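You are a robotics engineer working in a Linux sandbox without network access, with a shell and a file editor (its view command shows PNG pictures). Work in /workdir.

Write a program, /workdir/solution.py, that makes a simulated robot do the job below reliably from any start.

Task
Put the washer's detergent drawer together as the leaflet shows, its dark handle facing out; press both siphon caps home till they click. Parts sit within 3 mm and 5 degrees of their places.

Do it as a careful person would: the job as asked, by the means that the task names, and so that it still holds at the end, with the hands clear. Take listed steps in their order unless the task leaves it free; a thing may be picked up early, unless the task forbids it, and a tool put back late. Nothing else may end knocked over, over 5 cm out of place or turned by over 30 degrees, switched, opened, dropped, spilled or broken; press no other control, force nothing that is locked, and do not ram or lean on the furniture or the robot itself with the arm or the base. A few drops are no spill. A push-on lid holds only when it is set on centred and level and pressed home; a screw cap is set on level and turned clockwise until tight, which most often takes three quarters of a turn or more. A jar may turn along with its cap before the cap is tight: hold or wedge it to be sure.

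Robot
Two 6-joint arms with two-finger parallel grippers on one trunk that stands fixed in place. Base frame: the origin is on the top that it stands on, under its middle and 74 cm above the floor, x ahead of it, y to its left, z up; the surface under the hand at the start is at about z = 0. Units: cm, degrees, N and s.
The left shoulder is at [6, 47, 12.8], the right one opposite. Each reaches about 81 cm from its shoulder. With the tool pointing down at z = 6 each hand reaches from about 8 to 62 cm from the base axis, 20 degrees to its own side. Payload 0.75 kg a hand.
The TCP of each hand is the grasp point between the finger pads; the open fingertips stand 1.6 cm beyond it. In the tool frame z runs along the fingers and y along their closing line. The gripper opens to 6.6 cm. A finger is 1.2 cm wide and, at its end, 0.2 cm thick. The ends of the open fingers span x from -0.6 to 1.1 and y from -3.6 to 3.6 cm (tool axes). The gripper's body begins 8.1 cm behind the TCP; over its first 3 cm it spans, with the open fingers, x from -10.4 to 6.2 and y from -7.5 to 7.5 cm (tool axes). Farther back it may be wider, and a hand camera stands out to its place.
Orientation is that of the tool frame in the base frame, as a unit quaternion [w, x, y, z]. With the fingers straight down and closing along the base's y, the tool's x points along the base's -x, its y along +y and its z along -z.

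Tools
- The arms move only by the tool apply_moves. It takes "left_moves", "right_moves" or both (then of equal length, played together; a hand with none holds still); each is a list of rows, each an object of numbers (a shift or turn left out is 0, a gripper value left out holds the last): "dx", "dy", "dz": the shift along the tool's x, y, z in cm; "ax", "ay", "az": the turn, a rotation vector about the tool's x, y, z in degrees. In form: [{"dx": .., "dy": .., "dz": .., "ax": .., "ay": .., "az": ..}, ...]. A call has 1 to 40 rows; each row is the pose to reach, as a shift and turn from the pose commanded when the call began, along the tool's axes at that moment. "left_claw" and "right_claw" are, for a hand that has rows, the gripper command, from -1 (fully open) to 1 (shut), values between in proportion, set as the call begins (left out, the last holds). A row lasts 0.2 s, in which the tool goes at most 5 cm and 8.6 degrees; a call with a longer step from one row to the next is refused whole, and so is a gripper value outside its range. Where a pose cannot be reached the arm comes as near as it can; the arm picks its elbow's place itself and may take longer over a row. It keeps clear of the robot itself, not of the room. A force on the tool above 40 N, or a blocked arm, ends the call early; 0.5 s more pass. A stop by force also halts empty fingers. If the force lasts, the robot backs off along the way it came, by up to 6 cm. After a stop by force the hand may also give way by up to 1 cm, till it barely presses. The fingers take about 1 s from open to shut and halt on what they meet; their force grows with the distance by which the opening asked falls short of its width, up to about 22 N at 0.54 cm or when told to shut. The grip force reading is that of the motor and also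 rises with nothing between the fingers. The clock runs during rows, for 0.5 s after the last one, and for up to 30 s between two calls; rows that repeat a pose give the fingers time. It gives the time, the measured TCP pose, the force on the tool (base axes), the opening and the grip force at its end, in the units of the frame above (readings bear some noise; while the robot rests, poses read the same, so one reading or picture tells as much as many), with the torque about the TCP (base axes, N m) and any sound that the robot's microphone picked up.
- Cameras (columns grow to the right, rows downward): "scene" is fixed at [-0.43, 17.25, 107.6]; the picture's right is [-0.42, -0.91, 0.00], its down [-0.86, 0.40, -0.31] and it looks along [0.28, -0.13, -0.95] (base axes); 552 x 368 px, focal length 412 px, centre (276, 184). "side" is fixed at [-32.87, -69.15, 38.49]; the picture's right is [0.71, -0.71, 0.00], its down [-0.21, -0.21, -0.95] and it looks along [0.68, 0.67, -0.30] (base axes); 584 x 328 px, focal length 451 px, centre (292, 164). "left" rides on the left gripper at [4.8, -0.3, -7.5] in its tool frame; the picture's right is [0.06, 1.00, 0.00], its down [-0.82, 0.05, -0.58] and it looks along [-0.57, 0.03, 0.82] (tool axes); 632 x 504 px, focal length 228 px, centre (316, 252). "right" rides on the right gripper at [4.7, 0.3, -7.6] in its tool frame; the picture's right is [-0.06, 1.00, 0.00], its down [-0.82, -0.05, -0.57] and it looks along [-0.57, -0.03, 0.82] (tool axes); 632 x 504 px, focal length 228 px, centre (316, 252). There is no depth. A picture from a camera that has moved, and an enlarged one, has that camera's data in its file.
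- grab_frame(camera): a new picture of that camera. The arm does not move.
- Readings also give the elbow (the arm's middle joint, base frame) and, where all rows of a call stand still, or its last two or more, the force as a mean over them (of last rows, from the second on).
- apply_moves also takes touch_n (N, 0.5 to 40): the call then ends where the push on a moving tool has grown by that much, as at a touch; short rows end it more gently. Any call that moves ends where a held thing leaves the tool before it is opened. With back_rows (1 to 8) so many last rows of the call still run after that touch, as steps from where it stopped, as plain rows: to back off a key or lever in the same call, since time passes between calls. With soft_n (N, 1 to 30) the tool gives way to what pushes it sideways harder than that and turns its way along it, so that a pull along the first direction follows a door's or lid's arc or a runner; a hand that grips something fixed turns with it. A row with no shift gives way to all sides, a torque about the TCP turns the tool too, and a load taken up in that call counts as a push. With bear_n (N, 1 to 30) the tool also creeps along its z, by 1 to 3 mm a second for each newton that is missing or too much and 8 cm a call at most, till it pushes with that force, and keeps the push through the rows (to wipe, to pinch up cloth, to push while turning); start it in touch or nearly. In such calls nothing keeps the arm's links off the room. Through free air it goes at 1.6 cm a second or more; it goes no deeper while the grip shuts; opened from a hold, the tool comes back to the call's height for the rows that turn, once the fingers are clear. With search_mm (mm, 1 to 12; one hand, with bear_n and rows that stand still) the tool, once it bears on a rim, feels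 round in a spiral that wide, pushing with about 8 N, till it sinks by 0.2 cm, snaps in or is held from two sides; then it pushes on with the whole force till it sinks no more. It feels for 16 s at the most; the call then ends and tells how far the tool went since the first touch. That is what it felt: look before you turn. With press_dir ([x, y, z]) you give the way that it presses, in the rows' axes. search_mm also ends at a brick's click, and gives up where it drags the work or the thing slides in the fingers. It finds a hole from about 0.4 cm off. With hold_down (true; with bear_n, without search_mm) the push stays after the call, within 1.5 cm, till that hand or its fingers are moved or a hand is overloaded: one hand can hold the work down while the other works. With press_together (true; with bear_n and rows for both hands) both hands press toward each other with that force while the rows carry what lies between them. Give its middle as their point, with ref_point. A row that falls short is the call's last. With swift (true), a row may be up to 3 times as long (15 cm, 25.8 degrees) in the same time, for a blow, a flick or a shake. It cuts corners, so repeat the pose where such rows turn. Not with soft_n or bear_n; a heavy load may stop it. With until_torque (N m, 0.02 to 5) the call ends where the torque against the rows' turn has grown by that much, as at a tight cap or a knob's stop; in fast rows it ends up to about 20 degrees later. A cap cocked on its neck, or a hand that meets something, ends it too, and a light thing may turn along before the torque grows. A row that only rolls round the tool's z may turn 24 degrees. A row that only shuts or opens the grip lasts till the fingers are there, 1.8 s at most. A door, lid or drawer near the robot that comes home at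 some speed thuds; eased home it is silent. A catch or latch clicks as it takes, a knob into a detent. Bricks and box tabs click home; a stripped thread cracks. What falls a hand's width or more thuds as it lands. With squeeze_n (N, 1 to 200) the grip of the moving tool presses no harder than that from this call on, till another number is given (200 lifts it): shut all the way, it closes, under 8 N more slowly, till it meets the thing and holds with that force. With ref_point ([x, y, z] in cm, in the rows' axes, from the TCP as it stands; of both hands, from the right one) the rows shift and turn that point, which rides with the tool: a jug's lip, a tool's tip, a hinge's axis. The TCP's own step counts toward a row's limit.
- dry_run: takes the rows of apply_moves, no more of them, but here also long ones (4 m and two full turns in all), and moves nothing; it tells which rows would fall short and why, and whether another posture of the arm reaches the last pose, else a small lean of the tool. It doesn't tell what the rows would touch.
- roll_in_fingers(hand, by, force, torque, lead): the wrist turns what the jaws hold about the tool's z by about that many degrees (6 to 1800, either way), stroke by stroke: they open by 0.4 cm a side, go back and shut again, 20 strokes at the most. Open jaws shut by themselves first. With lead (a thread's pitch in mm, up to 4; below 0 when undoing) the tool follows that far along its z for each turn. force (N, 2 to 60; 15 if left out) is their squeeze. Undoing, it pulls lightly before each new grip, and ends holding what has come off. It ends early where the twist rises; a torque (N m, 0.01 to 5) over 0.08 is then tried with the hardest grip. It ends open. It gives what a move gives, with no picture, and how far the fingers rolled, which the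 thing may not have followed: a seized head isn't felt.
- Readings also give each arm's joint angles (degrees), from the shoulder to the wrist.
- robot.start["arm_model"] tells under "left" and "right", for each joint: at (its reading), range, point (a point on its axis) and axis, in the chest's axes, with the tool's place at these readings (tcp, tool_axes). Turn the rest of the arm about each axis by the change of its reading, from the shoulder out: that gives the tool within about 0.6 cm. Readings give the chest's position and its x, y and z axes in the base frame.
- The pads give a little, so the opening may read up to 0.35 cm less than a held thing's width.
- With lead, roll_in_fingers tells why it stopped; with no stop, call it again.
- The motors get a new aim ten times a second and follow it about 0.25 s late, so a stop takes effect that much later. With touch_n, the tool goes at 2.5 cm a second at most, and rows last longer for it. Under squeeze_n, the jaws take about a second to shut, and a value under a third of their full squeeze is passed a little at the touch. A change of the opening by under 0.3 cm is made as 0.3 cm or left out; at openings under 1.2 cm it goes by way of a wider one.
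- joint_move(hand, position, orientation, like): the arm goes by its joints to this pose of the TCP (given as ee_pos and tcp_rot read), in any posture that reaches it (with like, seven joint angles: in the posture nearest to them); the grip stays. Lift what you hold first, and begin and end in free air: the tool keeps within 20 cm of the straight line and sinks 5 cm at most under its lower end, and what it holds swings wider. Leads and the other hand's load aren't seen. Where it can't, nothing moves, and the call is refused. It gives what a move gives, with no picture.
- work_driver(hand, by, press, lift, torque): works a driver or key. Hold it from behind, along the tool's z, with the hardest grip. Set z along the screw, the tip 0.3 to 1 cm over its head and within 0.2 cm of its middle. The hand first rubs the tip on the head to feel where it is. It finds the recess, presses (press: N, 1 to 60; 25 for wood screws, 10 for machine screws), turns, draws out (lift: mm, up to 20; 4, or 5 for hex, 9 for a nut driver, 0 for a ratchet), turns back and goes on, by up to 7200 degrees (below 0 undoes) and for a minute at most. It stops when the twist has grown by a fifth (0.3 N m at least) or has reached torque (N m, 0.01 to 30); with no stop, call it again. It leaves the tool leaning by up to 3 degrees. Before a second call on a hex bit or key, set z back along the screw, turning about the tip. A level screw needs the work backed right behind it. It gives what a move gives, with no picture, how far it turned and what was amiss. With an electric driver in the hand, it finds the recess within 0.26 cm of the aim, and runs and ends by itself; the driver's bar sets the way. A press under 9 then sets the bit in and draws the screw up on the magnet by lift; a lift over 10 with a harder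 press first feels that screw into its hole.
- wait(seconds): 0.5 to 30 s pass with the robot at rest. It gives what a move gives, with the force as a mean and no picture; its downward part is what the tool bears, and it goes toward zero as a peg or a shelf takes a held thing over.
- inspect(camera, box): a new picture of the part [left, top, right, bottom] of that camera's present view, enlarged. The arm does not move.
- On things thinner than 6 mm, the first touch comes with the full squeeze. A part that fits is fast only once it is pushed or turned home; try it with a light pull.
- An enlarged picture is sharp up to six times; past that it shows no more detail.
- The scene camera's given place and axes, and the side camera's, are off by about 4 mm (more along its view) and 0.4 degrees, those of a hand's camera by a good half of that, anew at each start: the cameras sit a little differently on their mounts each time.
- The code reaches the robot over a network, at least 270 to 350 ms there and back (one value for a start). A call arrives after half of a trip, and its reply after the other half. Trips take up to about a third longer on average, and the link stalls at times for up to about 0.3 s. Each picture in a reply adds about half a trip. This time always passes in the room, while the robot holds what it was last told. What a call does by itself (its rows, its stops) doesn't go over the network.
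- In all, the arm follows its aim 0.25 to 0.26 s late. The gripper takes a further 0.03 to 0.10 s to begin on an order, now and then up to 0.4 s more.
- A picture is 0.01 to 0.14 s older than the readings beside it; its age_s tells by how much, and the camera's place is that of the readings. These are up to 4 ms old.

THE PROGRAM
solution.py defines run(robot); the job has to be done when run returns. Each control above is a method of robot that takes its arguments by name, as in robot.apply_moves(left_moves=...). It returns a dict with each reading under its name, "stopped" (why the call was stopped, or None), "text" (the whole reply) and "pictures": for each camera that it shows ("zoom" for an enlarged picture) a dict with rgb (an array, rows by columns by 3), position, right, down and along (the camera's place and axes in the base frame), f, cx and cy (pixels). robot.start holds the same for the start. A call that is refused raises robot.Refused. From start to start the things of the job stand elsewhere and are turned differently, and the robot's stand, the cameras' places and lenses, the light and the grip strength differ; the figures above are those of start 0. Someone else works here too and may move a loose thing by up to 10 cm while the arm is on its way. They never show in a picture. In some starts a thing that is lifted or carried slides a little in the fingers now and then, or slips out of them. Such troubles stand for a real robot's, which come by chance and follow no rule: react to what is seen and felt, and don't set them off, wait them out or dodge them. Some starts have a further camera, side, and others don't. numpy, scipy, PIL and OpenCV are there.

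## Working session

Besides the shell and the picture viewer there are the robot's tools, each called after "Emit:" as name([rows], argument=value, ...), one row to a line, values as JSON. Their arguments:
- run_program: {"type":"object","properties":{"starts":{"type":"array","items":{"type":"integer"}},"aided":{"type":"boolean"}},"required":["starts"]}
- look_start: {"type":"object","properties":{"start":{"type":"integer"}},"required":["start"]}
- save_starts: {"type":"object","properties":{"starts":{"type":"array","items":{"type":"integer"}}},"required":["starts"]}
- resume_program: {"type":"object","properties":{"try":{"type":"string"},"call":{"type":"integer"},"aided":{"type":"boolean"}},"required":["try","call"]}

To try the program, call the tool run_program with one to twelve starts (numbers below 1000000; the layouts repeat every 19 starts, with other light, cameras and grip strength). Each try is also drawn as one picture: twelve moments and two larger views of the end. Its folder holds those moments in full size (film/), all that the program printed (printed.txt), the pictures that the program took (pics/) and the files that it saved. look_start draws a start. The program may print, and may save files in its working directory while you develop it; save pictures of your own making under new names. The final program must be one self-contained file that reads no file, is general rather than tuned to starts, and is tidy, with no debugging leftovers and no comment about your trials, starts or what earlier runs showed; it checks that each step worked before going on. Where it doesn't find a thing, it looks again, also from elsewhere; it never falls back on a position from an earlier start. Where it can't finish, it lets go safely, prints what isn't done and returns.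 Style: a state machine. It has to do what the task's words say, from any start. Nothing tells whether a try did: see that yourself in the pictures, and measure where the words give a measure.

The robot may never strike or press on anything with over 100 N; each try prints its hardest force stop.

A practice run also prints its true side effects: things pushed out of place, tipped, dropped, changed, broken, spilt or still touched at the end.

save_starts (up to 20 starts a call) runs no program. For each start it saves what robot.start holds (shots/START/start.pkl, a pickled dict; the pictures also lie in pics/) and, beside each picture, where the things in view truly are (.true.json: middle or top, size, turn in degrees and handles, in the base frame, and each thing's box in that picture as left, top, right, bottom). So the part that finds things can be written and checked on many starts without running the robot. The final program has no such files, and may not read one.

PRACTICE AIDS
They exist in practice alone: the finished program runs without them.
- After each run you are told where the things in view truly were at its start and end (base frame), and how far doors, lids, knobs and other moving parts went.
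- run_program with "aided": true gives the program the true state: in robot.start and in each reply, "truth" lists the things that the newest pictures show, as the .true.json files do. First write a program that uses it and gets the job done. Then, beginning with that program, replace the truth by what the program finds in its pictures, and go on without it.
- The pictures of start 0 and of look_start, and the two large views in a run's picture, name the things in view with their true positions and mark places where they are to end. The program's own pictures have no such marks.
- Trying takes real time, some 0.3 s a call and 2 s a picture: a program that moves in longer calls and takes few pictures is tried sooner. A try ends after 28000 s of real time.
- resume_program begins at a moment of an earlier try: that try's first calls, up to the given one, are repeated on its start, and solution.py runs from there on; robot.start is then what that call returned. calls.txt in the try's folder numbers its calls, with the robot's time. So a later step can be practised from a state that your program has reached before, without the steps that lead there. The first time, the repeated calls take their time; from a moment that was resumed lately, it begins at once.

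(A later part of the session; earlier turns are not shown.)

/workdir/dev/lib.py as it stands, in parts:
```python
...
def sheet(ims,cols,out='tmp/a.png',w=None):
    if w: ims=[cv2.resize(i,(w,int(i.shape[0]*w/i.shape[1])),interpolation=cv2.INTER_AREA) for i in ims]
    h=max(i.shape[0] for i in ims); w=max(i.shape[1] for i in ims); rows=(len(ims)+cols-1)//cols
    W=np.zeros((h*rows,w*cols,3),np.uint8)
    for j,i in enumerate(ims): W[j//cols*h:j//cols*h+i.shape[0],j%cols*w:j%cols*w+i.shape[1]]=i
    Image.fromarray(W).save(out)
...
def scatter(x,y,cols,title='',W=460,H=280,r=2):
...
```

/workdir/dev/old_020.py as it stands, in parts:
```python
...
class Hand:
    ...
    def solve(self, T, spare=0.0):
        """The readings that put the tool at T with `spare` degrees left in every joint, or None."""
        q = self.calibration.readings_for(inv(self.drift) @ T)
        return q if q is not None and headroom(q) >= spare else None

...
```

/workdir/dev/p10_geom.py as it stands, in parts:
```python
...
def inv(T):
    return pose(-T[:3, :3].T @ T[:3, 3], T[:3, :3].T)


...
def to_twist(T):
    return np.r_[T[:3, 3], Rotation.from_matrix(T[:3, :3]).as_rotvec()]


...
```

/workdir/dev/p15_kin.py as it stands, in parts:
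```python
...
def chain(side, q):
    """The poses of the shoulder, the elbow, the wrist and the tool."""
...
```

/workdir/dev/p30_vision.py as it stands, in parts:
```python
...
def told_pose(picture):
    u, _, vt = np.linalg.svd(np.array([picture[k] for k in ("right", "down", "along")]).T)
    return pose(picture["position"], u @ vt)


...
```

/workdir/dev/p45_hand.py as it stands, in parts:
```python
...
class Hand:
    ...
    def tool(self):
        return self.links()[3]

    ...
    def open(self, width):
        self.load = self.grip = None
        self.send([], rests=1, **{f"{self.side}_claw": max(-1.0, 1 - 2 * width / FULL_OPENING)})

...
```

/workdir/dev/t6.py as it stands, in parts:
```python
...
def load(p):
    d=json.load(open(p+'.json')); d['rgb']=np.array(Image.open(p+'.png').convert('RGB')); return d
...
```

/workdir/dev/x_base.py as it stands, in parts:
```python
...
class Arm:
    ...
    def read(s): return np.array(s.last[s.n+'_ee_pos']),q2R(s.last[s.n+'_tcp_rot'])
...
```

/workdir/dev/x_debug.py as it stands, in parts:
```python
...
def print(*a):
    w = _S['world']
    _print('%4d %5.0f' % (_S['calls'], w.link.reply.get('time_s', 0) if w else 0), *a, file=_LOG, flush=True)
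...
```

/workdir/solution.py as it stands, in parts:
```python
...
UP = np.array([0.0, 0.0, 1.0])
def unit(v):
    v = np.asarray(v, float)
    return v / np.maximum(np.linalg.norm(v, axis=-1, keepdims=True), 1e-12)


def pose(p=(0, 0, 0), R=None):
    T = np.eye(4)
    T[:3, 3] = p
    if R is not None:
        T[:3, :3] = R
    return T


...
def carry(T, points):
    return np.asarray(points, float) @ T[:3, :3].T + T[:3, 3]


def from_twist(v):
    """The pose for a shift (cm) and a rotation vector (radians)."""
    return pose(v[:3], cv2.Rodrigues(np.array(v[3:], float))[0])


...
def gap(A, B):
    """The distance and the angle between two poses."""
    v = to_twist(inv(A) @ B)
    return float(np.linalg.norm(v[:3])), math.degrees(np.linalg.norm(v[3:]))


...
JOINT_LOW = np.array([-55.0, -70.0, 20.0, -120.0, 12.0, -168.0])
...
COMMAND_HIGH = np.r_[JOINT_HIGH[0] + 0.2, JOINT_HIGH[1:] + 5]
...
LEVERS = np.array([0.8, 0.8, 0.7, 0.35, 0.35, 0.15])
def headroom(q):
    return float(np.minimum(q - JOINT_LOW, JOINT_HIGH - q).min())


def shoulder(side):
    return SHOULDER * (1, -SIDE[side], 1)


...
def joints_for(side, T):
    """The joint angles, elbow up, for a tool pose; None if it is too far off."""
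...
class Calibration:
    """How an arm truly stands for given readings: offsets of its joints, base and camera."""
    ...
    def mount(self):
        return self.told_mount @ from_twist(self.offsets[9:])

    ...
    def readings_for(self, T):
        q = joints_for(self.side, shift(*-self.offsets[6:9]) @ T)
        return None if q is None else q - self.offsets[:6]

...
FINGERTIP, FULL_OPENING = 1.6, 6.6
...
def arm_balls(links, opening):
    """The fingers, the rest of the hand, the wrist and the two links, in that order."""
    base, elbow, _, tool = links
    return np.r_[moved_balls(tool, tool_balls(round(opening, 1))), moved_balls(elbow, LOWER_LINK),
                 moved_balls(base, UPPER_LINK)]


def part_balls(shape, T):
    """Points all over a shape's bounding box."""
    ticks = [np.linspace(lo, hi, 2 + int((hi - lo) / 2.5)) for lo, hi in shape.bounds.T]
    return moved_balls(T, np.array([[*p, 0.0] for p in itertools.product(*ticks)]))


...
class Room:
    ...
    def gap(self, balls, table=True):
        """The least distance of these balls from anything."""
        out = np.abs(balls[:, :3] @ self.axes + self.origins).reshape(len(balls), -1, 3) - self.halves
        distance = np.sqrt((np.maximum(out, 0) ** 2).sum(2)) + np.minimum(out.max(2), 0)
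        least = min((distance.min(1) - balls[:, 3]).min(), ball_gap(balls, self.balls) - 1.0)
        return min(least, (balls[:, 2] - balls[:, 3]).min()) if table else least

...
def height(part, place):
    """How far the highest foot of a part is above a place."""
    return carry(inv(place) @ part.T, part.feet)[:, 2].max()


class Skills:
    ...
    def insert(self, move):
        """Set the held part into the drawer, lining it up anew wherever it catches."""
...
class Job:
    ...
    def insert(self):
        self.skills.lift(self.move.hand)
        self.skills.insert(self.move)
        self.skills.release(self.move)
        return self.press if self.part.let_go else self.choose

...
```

```bash
cd /workdir; cat > dev/t33.py <<'E'
from lib import *
for run in ('021_start7','021_start5'):
    A=pickle.load(open(f'runs/{run}/arm.pkl','rb')); K=pickle.load(open(f'runs/{run}/views.pkl','rb')); R={'left':[],'right':[]}
    for n,k in K.items():
        if k['name']=='scene': continue
        f=glob.glob(f'runs/{run}/pics/{k["call"]+1:03d}_*.json')
        if not f: continue
        T=told_pose(json.load(open(f[0]))); q=k['q'][k['name']=='right']; last=[a for a in A if a[1]==k['name'] and a[0]<=k['call']][-1]
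        R[k['name']].append((inv(chain(k['name'],q)[3])@T,k['call']-last[0],last[6]))
    for s,r in R.items():
        v=np.array([to_twist(inv(r[5][0])@x[0]) for x in r]); v-=np.median(v,0); d=np.linalg.norm(v[:,:3],axis=1); a=np.degrees(np.linalg.norm(v[:,3:],axis=1))
        print(run,s,len(r),np.percentile(d,(50,80,95,100)),np.percentile(a,(50,80,95,100)),[(x[1],x[2]) for x,e in zip(r,d) if e>0.12][:12])
E
python dev/t33.py
```

```text
021_start7 left 22 [ 26.52  44.61 101.27 104.39] [ 96.98 143.46 185.08 217.43] [(1, 31), (1, 23), (2, 27), (23, 27), (6, 25), (12, 25), (1, 5), (3, 34), (1, 3), (1, 6), (21, 31), (26, 31)]
021_start7 right 28 [ 26.82  46.02 105.14 111.97] [113.03 143.73 157.65 161.91] [(1, 28), (1, 32), (1, 30), (1, 22), (1, 15), (1, 8), (1, 25), (1, 5), (1, 8), (6, 26), (3, 4), (1, 6)]
021_start5 left 14 [36.05 78.43 84.14 87.96] [ 84.58 124.62 225.56 227.83] [(1, 28), (1, 30), (1, 32), (6, 20), (20, 27), (3, 27), (1, 8), (1, 5), (1, 3), (1, 6), (1, 3), (13, 31)]
021_start5 right 15 [25.   78.85 86.6  97.51] [135.2  141.25 151.19 160.95] [(2, 29), (1, 29), (1, 8), (1, 32), (1, 22), (1, 30), (2, 26), (22, 26), (23, 23), (28, 23), (3, 26), (1, 3)]
```

```bash
cd /workdir; python - <<'E'
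s=open('dev/t33.py').read()
s=s.replace("""f=glob.glob(f'runs/{run}/pics/{k["call"]+1:03d}_*.json')""","""f=[p for p in sorted(glob.glob(f'runs/{run}/pics/*.json')) if '/000_' not in p][n-1:n]""")
open('dev/t33.py','w').write(s)
E
python dev/t33.py; ls runs/021_start7/pics/*.json | wc -l;  ls runs/021_start7/v*.jpg | tail -1
```

```text
021_start7 left 73 [0.11 0.14 0.16 0.23] [0.1  0.12 0.16 0.21] [(1, 31), (1, 31), (6, 27), (1, 21), (2, 31), (6, 31), (13, 31), (3, 25), (1, 7), (1, 3), (1, 6), (3, 39)]
021_start7 right 84 [0.1  0.15 0.18 0.22] [0.12 0.17 0.25 0.4 ] [(1, 32), (1, 33), (1, 30), (3, 37), (1, 8), (1, 4), (1, 3), (1, 3), (1, 18), (1, 28), (1, 5), (3, 18)]
021_start5 left 61 [0.1  0.13 0.23 0.28] [0.1  0.13 0.18 0.19] [(2, 28), (1, 30), (1, 23), (1, 32), (1, 3), (3, 21), (1, 8), (1, 3), (1, 6), (1, 3), (19, 32), (2, 35)]
021_start5 right 72 [0.1  0.19 0.26 0.3 ] [0.09 0.13 0.18 0.25] [(1, 20), (1, 37), (1, 33), (1, 23), (1, 23), (1, 23), (1, 5), (1, 4), (3, 3), (1, 8), (1, 4), (1, 3)]
208
runs/021_start7/v204.jpg
```

```bash
cd /workdir; cat >> dev/t33.py <<'E'
print(np.c_[v[40:62,:3],np.degrees(v[40:62,3:]),[x[1:] for x in r[40:62]]])
E
python dev/t33.py | tail -22; grep -n "taken" dev/*.py | head -5
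```

```text
[[ 0.03 -0.18 -0.04 -0.03 -0.01  0.04  6.   33.  ]
 [ 0.   -0.21 -0.04 -0.14  0.03  0.05 15.   33.  ]
 [ 0.02 -0.18 -0.05 -0.11 -0.07 -0.03 23.   33.  ]
 [ 0.01 -0.2  -0.04 -0.14  0.03  0.01 28.   33.  ]
 [-0.01  0.09  0.03  0.12  0.   -0.04  1.   21.  ]
 [ 0.02  0.04  0.   -0.    0.   -0.05  1.    5.  ]
 [ 0.02  0.09 -0.01  0.02  0.02 -0.04  3.   26.  ]
 [-0.02  0.07 -0.01  0.08  0.05  0.01  1.    8.  ]
 [ 0.01  0.06  0.01  0.01 -0.09 -0.03  1.    3.  ]
 [ 0.03  0.09 -0.01  0.08 -0.    0.    1.    5.  ]
 [ 0.02  0.08  0.03  0.07 -0.01 -0.05  1.    8.  ]
 [-0.    0.06  0.03  0.04 -0.    0.08  1.    3.  ]
 [-0.03  0.06 -0.02 -0.   -0.04  0.01  1.    6.  ]
 [-0.02  0.08 -0.02  0.07 -0.02  0.02  1.    3.  ]
 [-0.01  0.09 -0.    0.03 -0.11 -0.02  1.   19.  ]
 [-0.01  0.06  0.02  0.03 -0.09  0.05  1.    5.  ]
 [ 0.02  0.08 -0.06  0.02  0.    0.    3.   26.  ]
 [-0.03  0.08 -0.01  0.11  0.08  0.04  1.    8.  ]
 [-0.    0.09 -0.03  0.07 -0.03 -0.01  1.    3.  ]
 [ 0.01  0.05 -0.03  0.12  0.    0.01  1.    3.  ]
 [ 0.01  0.1   0.01  0.02  0.05  0.01  1.    7.  ]
 [ 0.04  0.09  0.    0.   -0.04 -0.02  1.    3.  ]]
dev/old_020.py:1164:    """How awkward a tool pose is for a hand; infinite where it cannot be taken."""
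dev/old_020.py:1386:        """Where the arms hide the table. The fingers' outline is taken from their dark paint."""
dev/old_020.py:1923:            odd = {k: v for k, v in r.items() if k not in s.start and k not in ('pictures', 'truth', 'text') and v is not None and 'mean' not in k and 'joints allow' not in k and k != 'taken' and 'times; it' not in k}
dev/p50_plan.py:42:    """How awkward a tool pose is for a hand; infinite where it cannot be taken."""
dev/p60_world.py:63:        """Where the arms hide the table. The fingers' outline is taken from their dark paint."""
```

```bash
cd /workdir; cat > dev/t33.py <<'E'
from lib import *
ims=[]
for run in ('021_start7','021_start5'):
    K=pickle.load(open(f'runs/{run}/views.pkl','rb')); R={'left':[],'right':[]}; F=[p for p in sorted(glob.glob(f'runs/{run}/pics/*.json')) if '/000_' not in p]
    for n,k in K.items():
        if k['name']=='scene': continue
        i=int(k['name']=='right'); T=told_pose(json.load(open(F[n-1]))); q=k['q'][i]; tool=chain(k['name'],q)[3]
        R[k['name']].append(np.r_[(inv(tool)@T)[:3,3],tool[2,1],k['loads'][i] is not None,k['loads'][1-i] is not None,q,n])
    for s,r in R.items():
        r=np.array(r); c=[(255,0,0) if a else (0,0,255) if b else (0,180,0) for a,b in r[:,4:6]]
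        ims+=[scatter(r[:,k],r[:,1],c,f'{run} {s} y vs {nm}') for k,nm in ((3,'grav'),(11,'spin'),(12,'n'))]+[scatter(r[:,11],r[:,0],c,'x vs spin')]
sheet(ims,4)
E
python dev/t33.py
```

```text
(no output)
```

View /workdir/tmp/a.png

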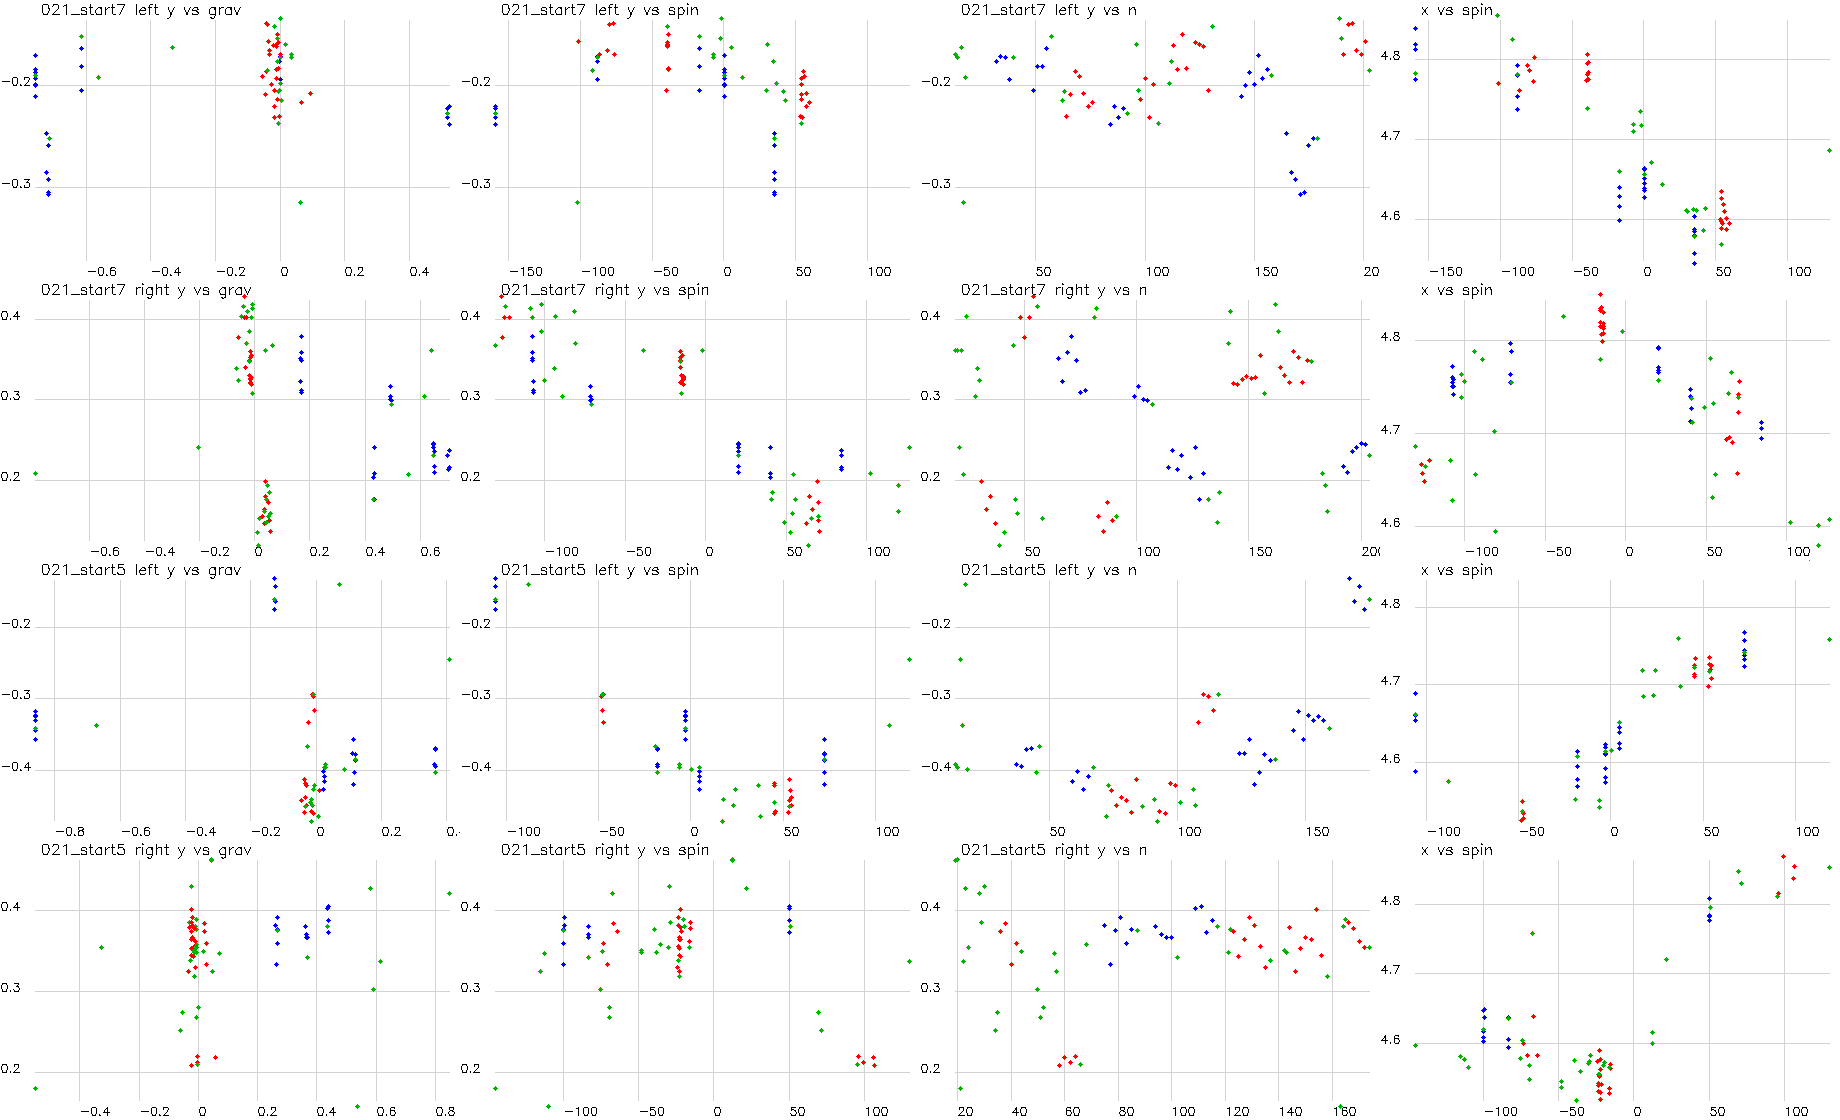

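```bash
cd /workdir; cp solution.py dev/old_021.py; mkdir -p dev/bak21; cp dev/p*.py dev/bak21/; cat > dev/p45_hand.py <<'E'
# ----------------------------------------------------------------------------
# Moving an arm
# ----------------------------------------------------------------------------

class Trouble(Exception):
    """A step has not worked."""


class Link:
    """The robot and its latest readings. `stops` counts the calls after which it held the pose that it read."""

    def __init__(self, robot):
        self.robot, self.reply, self.clicks, self.stops = robot, robot.start, 0, 0

    def _call(self, control, arguments):
        try:
            reply = getattr(self.robot, control)(**arguments)
        except self.robot.Refused as refusal:
            raise Trouble(f"{control} was refused: {refusal}") from None
        self.clicks += any(sound in str(reply.get("heard")) for sound in ("snap", "click"))
        return reply

    def act(self, control, **arguments):
        self.reply = self._call(control, arguments)
        self.stops += bool(self.reply["stopped"])
        return self.reply

    def picture(self, camera, box=None):
        if box is None:
            return self._call("grab_frame", dict(camera=camera))["pictures"][camera]
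        return self._call("inspect", dict(camera=camera, box=box))["pictures"]["zoom"]


class Friction:
    """By how much the command has to lead each joint, learnt from moves in like postures.

    A `way` tells for each joint where it is heading, from -1 through 0 (at rest) to 1.
    """

    SLACK = np.array([0.15, 1.05, 0.35, 0.2, 0.22, 0.2])

    def __init__(self):
        self.samples = [np.zeros((0, 8))] * 6

    @staticmethod
    def _kinship(a, b):
        apart = cdist(a[:, :6] * LEVERS, b[:, :6] * LEVERS, "sqeuclidean")
        return (0.3 + 0.05 * np.outer(a[:, 6], b[:, 6])) * np.exp(-apart / 9000) + 0.02 * np.exp(-apart / 250)

    def lead(self, q, way):
        lead = way * self.SLACK
        for j, known in enumerate(self.samples):
            weights = np.linalg.solve(self._kinship(known, known) + 0.025 * np.eye(len(known)), known[:, 7])
            lead[j] += self._kinship(np.r_[q, way[j]][None], known)[0] @ weights
        return lead

    def learn(self, q, way, moved, ahead):
        """A joint that has moved trails its command by its lead; one that has stuck needs at least as much."""
        stuck = (np.abs(moved) < 0.15) & (way * (ahead - self.lead(q, way)) > 0.1)
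        for j in np.flatnonzero((np.abs(way) == 1) & ((way * moved > 0.15) | stuck)):
            self.samples[j] = np.r_[self.samples[j][-120:], [[*q, way[j], ahead[j] - way[j] * self.SLACK[j]]]]


class Hand:
    """An arm with soft joints, which is steered by its joint readings.

    `drift` is the calibration's remaining error near the present pose, as last seen by the hand's
    camera. `load` is what it holds, `hold` the grip that it took, and `grip` where the tool now is
    in the load's frame.
    """

    STIFFNESS = np.array([43.0, 265.0, 227.0, 10.0, 37.0, 10.0])
    TIPS = np.array([[0, 0, FINGERTIP], [3.0, 0, FINGERTIP], [-3.0, 0, FINGERTIP]])

    def __init__(self, link, side):
        self.link, self.side = link, side
        self.calibration = Calibration(side, inv(self.reading()) @ told_pose(link.reply["pictures"][side]))
        self.friction, self.drift = Friction(), np.eye(4)
        self.command, self.stops = self.joints(), 0
        self.load = self.hold = self.grip = None

    def reading(self):
        w, x, y, z = self.link.reply[f"{self.side}_tcp_rot"]
        return pose(self.link.reply[f"{self.side}_ee_pos"], Rotation.from_quat([x, y, z, w]).as_matrix())

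    def joints(self):
        q = joints_for(self.side, self.reading())
        return np.delete(self.link.reply[f"{self.side}_joint angles"], 2) if q is None else q

    def opening(self):
        return self.link.reply[f"{self.side}_opening"]

    def bearing(self):
        """The upward force on the tool, friction in the joints included."""
        return self.link.reply[f"{self.side}_ft_force"][2]

    def links(self, q=None):
        return [self.drift @ T for T in self.calibration.links(self.joints() if q is None else q)]

    def tool(self):
        return self.links()[3]

    def camera(self):
        return self.tool() @ self.calibration.mount()

    def balls(self):
        return arm_balls(self.links(), self.opening())

    def load_balls(self):
        return None if self.load is None else part_balls(self.load.shape, inv(self.grip))

    def track_load(self):
        if self.load is not None:
            self.load.T = self.tool() @ inv(self.grip)

    def reach(self, T):
        """The readings that put the tool at T, or as near as the arm's length allows."""
        inward = unit((shoulder(self.side) - T[:3, 3]) * (1, 1, 0))
        for short in np.arange(0, 4, 0.1):
            q = self.calibration.readings_for(pose(short * inward) @ inv(self.drift) @ T)
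            if q is not None and q[2] > JOINT_LOW[2] and headroom(q) > -10:
                return np.clip(q, JOINT_LOW - 3, COMMAND_HIGH)
        raise Trouble(f"the {self.side} arm cannot reach its aim")

    def set_command(self, q):
        """Tell the arm outright where to be, near where it is. Rows only tell it how to move on from there."""
        T = chain(self.side, q)[3]
        x, y, z, w = Rotation.from_matrix(T[:3, :3]).as_quat().tolist()
        self.link.act("joint_move", hand=self.side, position=T[:3, 3].tolist(), orientation=[w, x, y, z],
                      like=np.insert(q, 2, 0.0).tolist())
        self.command, self.stops = q, self.link.stops

    def send(self, aims, pace=1.0, rests=0, **options):
        """Lead the joints through these commands, at a fraction of the top speed."""
        if self.stops < self.link.stops:
            self.set_command(self.joints())
        path, last = [], self.command
        for aim in np.minimum(np.reshape(aims, (-1, 6)), COMMAND_HIGH):
            count = math.ceil(max(1e-6, np.abs(aim - last) @ LEVERS / (6.0 * pace)))
            while True:
                leg = [last + (aim - last) * k / count for k in range(count + 1)]
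                steps = [gap(a, b) for a, b in itertools.pairwise(chain(self.side, q)[3] for q in leg)]
                if (np.max(steps, 0) <= np.array([4.5, 8.0]) * pace).all():
                    break
                count += 1
            path, last = path + leg[1:], aim
        path += [last] * rests
        for first in range(0, len(path), 40):
            self._send_rows(path[first:first + 40], options)

    def _send_rows(self, path, options):
        back = inv(chain(self.side, self.command)[3])
        twists = [to_twist(back @ chain(self.side, q)[3]) for q in path]
        rows = [dict(zip(("dx", "dy", "dz", "ax", "ay", "az"), map(float, np.r_[v[:3], np.degrees(v[3:])])))
                for v in twists]
        reply = self.link.act("apply_moves", **{f"{self.side}_moves": rows}, **options)
        self.command = path[-1]
        self.track_load()
        if reply["stopped"]:
            raise Trouble(f"the {self.side} arm was stopped: {reply['stopped']}")
        if any(key.startswith(f"{self.side} hand") for key in reply):
            self.set_command(self.joints())
            if gap(self.reading(), chain(self.side, path[-1])[3])[0] > 4:
                raise Trouble(f"the {self.side} arm has fallen short")

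    def _follow(self, line, since, pace, rests, learn=False):
        """Lead the joints through these readings, to the last of which they come from `since`."""
        before, way = self.joints(), np.clip((line[-1] - since) / 0.15, -1, 1)
        lead = self.friction.lead(line[-1], way)
        self.send([q + lead for q in line], pace, rests)
        if learn:
            self.friction.learn(self.joints(), way, self.joints() - before, self.command - self.joints())

    def travel(self, route):
        """Go through free air by these joint readings."""
        self.drift = np.eye(4)
        self._follow(route, ([self.joints()] + route)[-2], 0.85 if self.load is None else 0.6, 2, len(route) == 1)

    def step(self, T, pace=0.5, rests=0, learn=False):
        """One straight move to T, good to a few mm."""
        start = self.tool()
        twist = to_twist(inv(start) @ T)
        count = math.ceil(max(1e-6, np.linalg.norm(twist[:3]) / 1.5, np.linalg.norm(twist[3:]) / 0.1))
        line = [self.reach(start @ from_twist(twist * k / count)) for k in range(1, count + 1)]
        self._follow(line, self.joints(), pace, rests, learn)

    def approach(self, T, way=-UP):
        """Ease up to T along `way`. With every joint coming from a known side, that is good to about a mm."""
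        before, q = self.reach(pose(-0.6 * way) @ T), self.reach(T)
        run = np.copysign(np.maximum(np.abs(q - before), 0.1 + 0.12 / LEVERS), q - before)
        self._follow([q - run], self.joints(), 0.4, 1, True)
        self._follow([q - t * run for t in (0.8, 0.55, 0.35, 0.18, 0.07, 0)], q - run, 0.4, 1, True)

    def miss(self, T, points=TIPS):
        """How far points of the tool's frame are from where T would put them: sideways, and upward."""
        off = carry(self.tool(), points) - carry(T, points)
        return np.linalg.norm(off[:, :2], axis=1).max(), off[:, 2].mean()

    def settle(self, T, within, points=TIPS, way=-UP, tries=7):
        """Approach T till the points are `within` cm of their places sideways, and nearly so in height."""
        for count in range(tries):
            self.approach(T, way)
            aside, above = self.miss(T, points)
            if aside <= within * (1 + 0.15 * count) and abs(above) <= 0.25:
                return
        if aside > 0.5 or abs(above) > 0.5:
            raise Trouble(f"the {self.side} hand does not get to its aim")

    def push(self, force):
        """Press with the fingertips, by bending the soft joints as that force (N) would."""
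        def tip(joints):
            return carry(self.links(joints)[3], self.TIPS[0]) / 100

        q = self.joints()
        torque = np.array([(tip(q + nudge) - tip(q)) @ force / math.radians(0.01) for nudge in 0.01 * np.eye(6)])
        bend = np.degrees(torque / self.STIFFNESS)
        self.send([q + self.friction.lead(q, np.clip(bend / 0.3, -1, 1)) + bend], pace=0.15, rests=1)

    def open(self, width):
        self.load = self.hold = self.grip = None
        self.send([], rests=1, **{f"{self.side}_claw": max(-1.0, 1 - 2 * width / FULL_OPENING)})

    def shut(self):
        self.send([], rests=2, **{f"{self.side}_claw": 1.0})
E
grep -rn "joint_move" dev/*.py | grep -v "p45\|old_" | head -5
```

```text
(no output)
```

```bash
cd /workdir; ls; wc -l dev/p*.py dev/x_debug.py; cat dev/p00_head.py dev/p10_geom.py dev/p15_kin.py
```

```text
data
dev
mont.py
pics
runs
shots
solution.py
start0
tmp
   10 dev/p00_head.py
   78 dev/p10_geom.py
   48 dev/p15_kin.py
   48 dev/p17_calib.py
  160 dev/p20_shapes.py
  168 dev/p25_things.py
  221 dev/p30_vision.py
  167 dev/p35_find.py
   74 dev/p40_room.py
  224 dev/p45_hand.py
  197 dev/p50_plan.py
  143 dev/p60_world.py
  286 dev/p70_skills.py
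   93 dev/p80_machine.py
   99 dev/x_debug.py
 2016 total
import collections
import functools
import itertools
import math

import cv2
import numpy as np
from scipy.spatial.distance import cdist
from scipy.spatial.transform import Rotation

# ----------------------------------------------------------------------------
# Poses: 4 x 4 matrices in cm; angles are degrees unless a name says otherwise
# ----------------------------------------------------------------------------

UP = np.array([0.0, 0.0, 1.0])


def unit(v):
    v = np.asarray(v, float)
    return v / np.maximum(np.linalg.norm(v, axis=-1, keepdims=True), 1e-12)


def pose(p=(0, 0, 0), R=None):
    T = np.eye(4)
    T[:3, 3] = p
    if R is not None:
        T[:3, :3] = R
    return T


def shift(x=0.0, y=0.0, z=0.0):
    return pose((x, y, z))


def turn(axis, angle):
    c, s = math.cos(math.radians(angle)), math.sin(math.radians(angle))
    i, j = {"x": (1, 2), "y": (2, 0), "z": (0, 1)}[axis]
    T = np.eye(4)
    T[i, i], T[i, j], T[j, i], T[j, j] = c, -s, s, c
    return T


def inv(T):
    return pose(-T[:3, :3].T @ T[:3, 3], T[:3, :3].T)


def carry(T, points):
    return np.asarray(points, float) @ T[:3, :3].T + T[:3, 3]


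def from_twist(v):
    """The pose for a shift (cm) and a rotation vector (radians)."""
    return pose(v[:3], cv2.Rodrigues(np.array(v[3:], float))[0])


def to_twist(T):
    return np.r_[T[:3, 3], Rotation.from_matrix(T[:3, :3]).as_rotvec()]


def gap(A, B):
    """The distance and the angle between two poses."""
    v = to_twist(inv(A) @ B)
    return float(np.linalg.norm(v[:3])), math.degrees(np.linalg.norm(v[3:]))


def yaw_of(T):
    return math.degrees(math.atan2(T[1, 0], T[0, 0]))


def wrap(angle):
    return (angle + 180.0) % 360.0 - 180.0


def angle_between(a, b):
    return math.degrees(math.acos(float(np.clip(unit(a) @ unit(b), -1, 1))))


def skew(v):
    return np.array([[0, -v[2], v[1]], [v[2], 0, -v[0]], [-v[1], v[0], 0]])


def adjoint(T):
    A = np.zeros((6, 6))
    A[:3, :3] = A[3:, 3:] = T[:3, :3]
    A[:3, 3:] = skew(T[:3, 3]) @ T[:3, :3]
    return A


# ----------------------------------------------------------------------------
# Kinematics of an arm
# ----------------------------------------------------------------------------

SHOULDER = np.array([6.0, 47.0, 12.8])
UPPER_ARM, FOREARM, HAND = np.array([6.0, 0.0, 30.0]), 30.0, 20.0
SIDE = {"left": -1, "right": 1}
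# The waist stops short of its range: beyond this the arm meets the robot's body.
JOINT_LOW = np.array([-55.0, -70.0, 20.0, -120.0, 12.0, -168.0])
JOINT_HIGH = np.array([76.0, 66.0, 160.0, 120.0, 122.0, 168.0])
COMMAND_HIGH = np.r_[JOINT_HIGH[0] + 0.2, JOINT_HIGH[1:] + 5]
# About how far a degree of each joint moves the hand, in cm.
LEVERS = np.array([0.8, 0.8, 0.7, 0.35, 0.35, 0.15])


def headroom(q):
    return float(np.minimum(q - JOINT_LOW, JOINT_HIGH - q).min())


def shoulder(side):
    return SHOULDER * (1, -SIDE[side], 1)


def chain(side, q):
    """The poses of the shoulder, the elbow, the wrist and the tool."""
    s = SIDE[side]
    base = pose(shoulder(side)) @ turn("z", s * q[0]) @ turn("y", q[1])
    elbow = base @ pose(UPPER_ARM) @ turn("y", q[2])
    wrist = elbow @ shift(z=FOREARM) @ turn("z", s * q[3]) @ turn("y", q[4])
    return base, elbow, wrist, wrist @ turn("z", s * q[5]) @ shift(z=HAND)


def joints_for(side, T):
    """The joint angles, elbow up, for a tool pose; None if it is too far off."""
    s, upper = SIDE[side], math.hypot(UPPER_ARM[0], UPPER_ARM[2])
    x, y, z = T[:3, 3] - HAND * T[:3, 2] - shoulder(side)
    reach = math.sqrt(x * x + y * y + z * z)
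    if not 5 < reach < upper + FOREARM:
        return None
    waist, slope = math.degrees(math.atan2(y, x)), math.degrees(math.acos(z / reach))
    first = slope - math.degrees(math.acos((reach ** 2 + upper ** 2 - FOREARM ** 2) / (2 * reach * upper)))
    second = slope + math.degrees(math.acos((reach ** 2 + FOREARM ** 2 - upper ** 2) / (2 * reach * FOREARM)))
    lift = first - math.degrees(math.atan2(UPPER_ARM[0], UPPER_ARM[2]))
    R = (turn("z", waist) @ turn("y", second))[:3, :3].T @ T[:3, :3]
    roll, pitch, spin = math.atan2(R[1, 2], R[0, 2]), math.acos(min(1, max(-1, R[2, 2]))), math.atan2(R[2, 1], -R[2, 0])
    return np.array([s * waist, lift, second - lift, s * math.degrees(roll), math.degrees(pitch), s * math.degrees(spin)])
```

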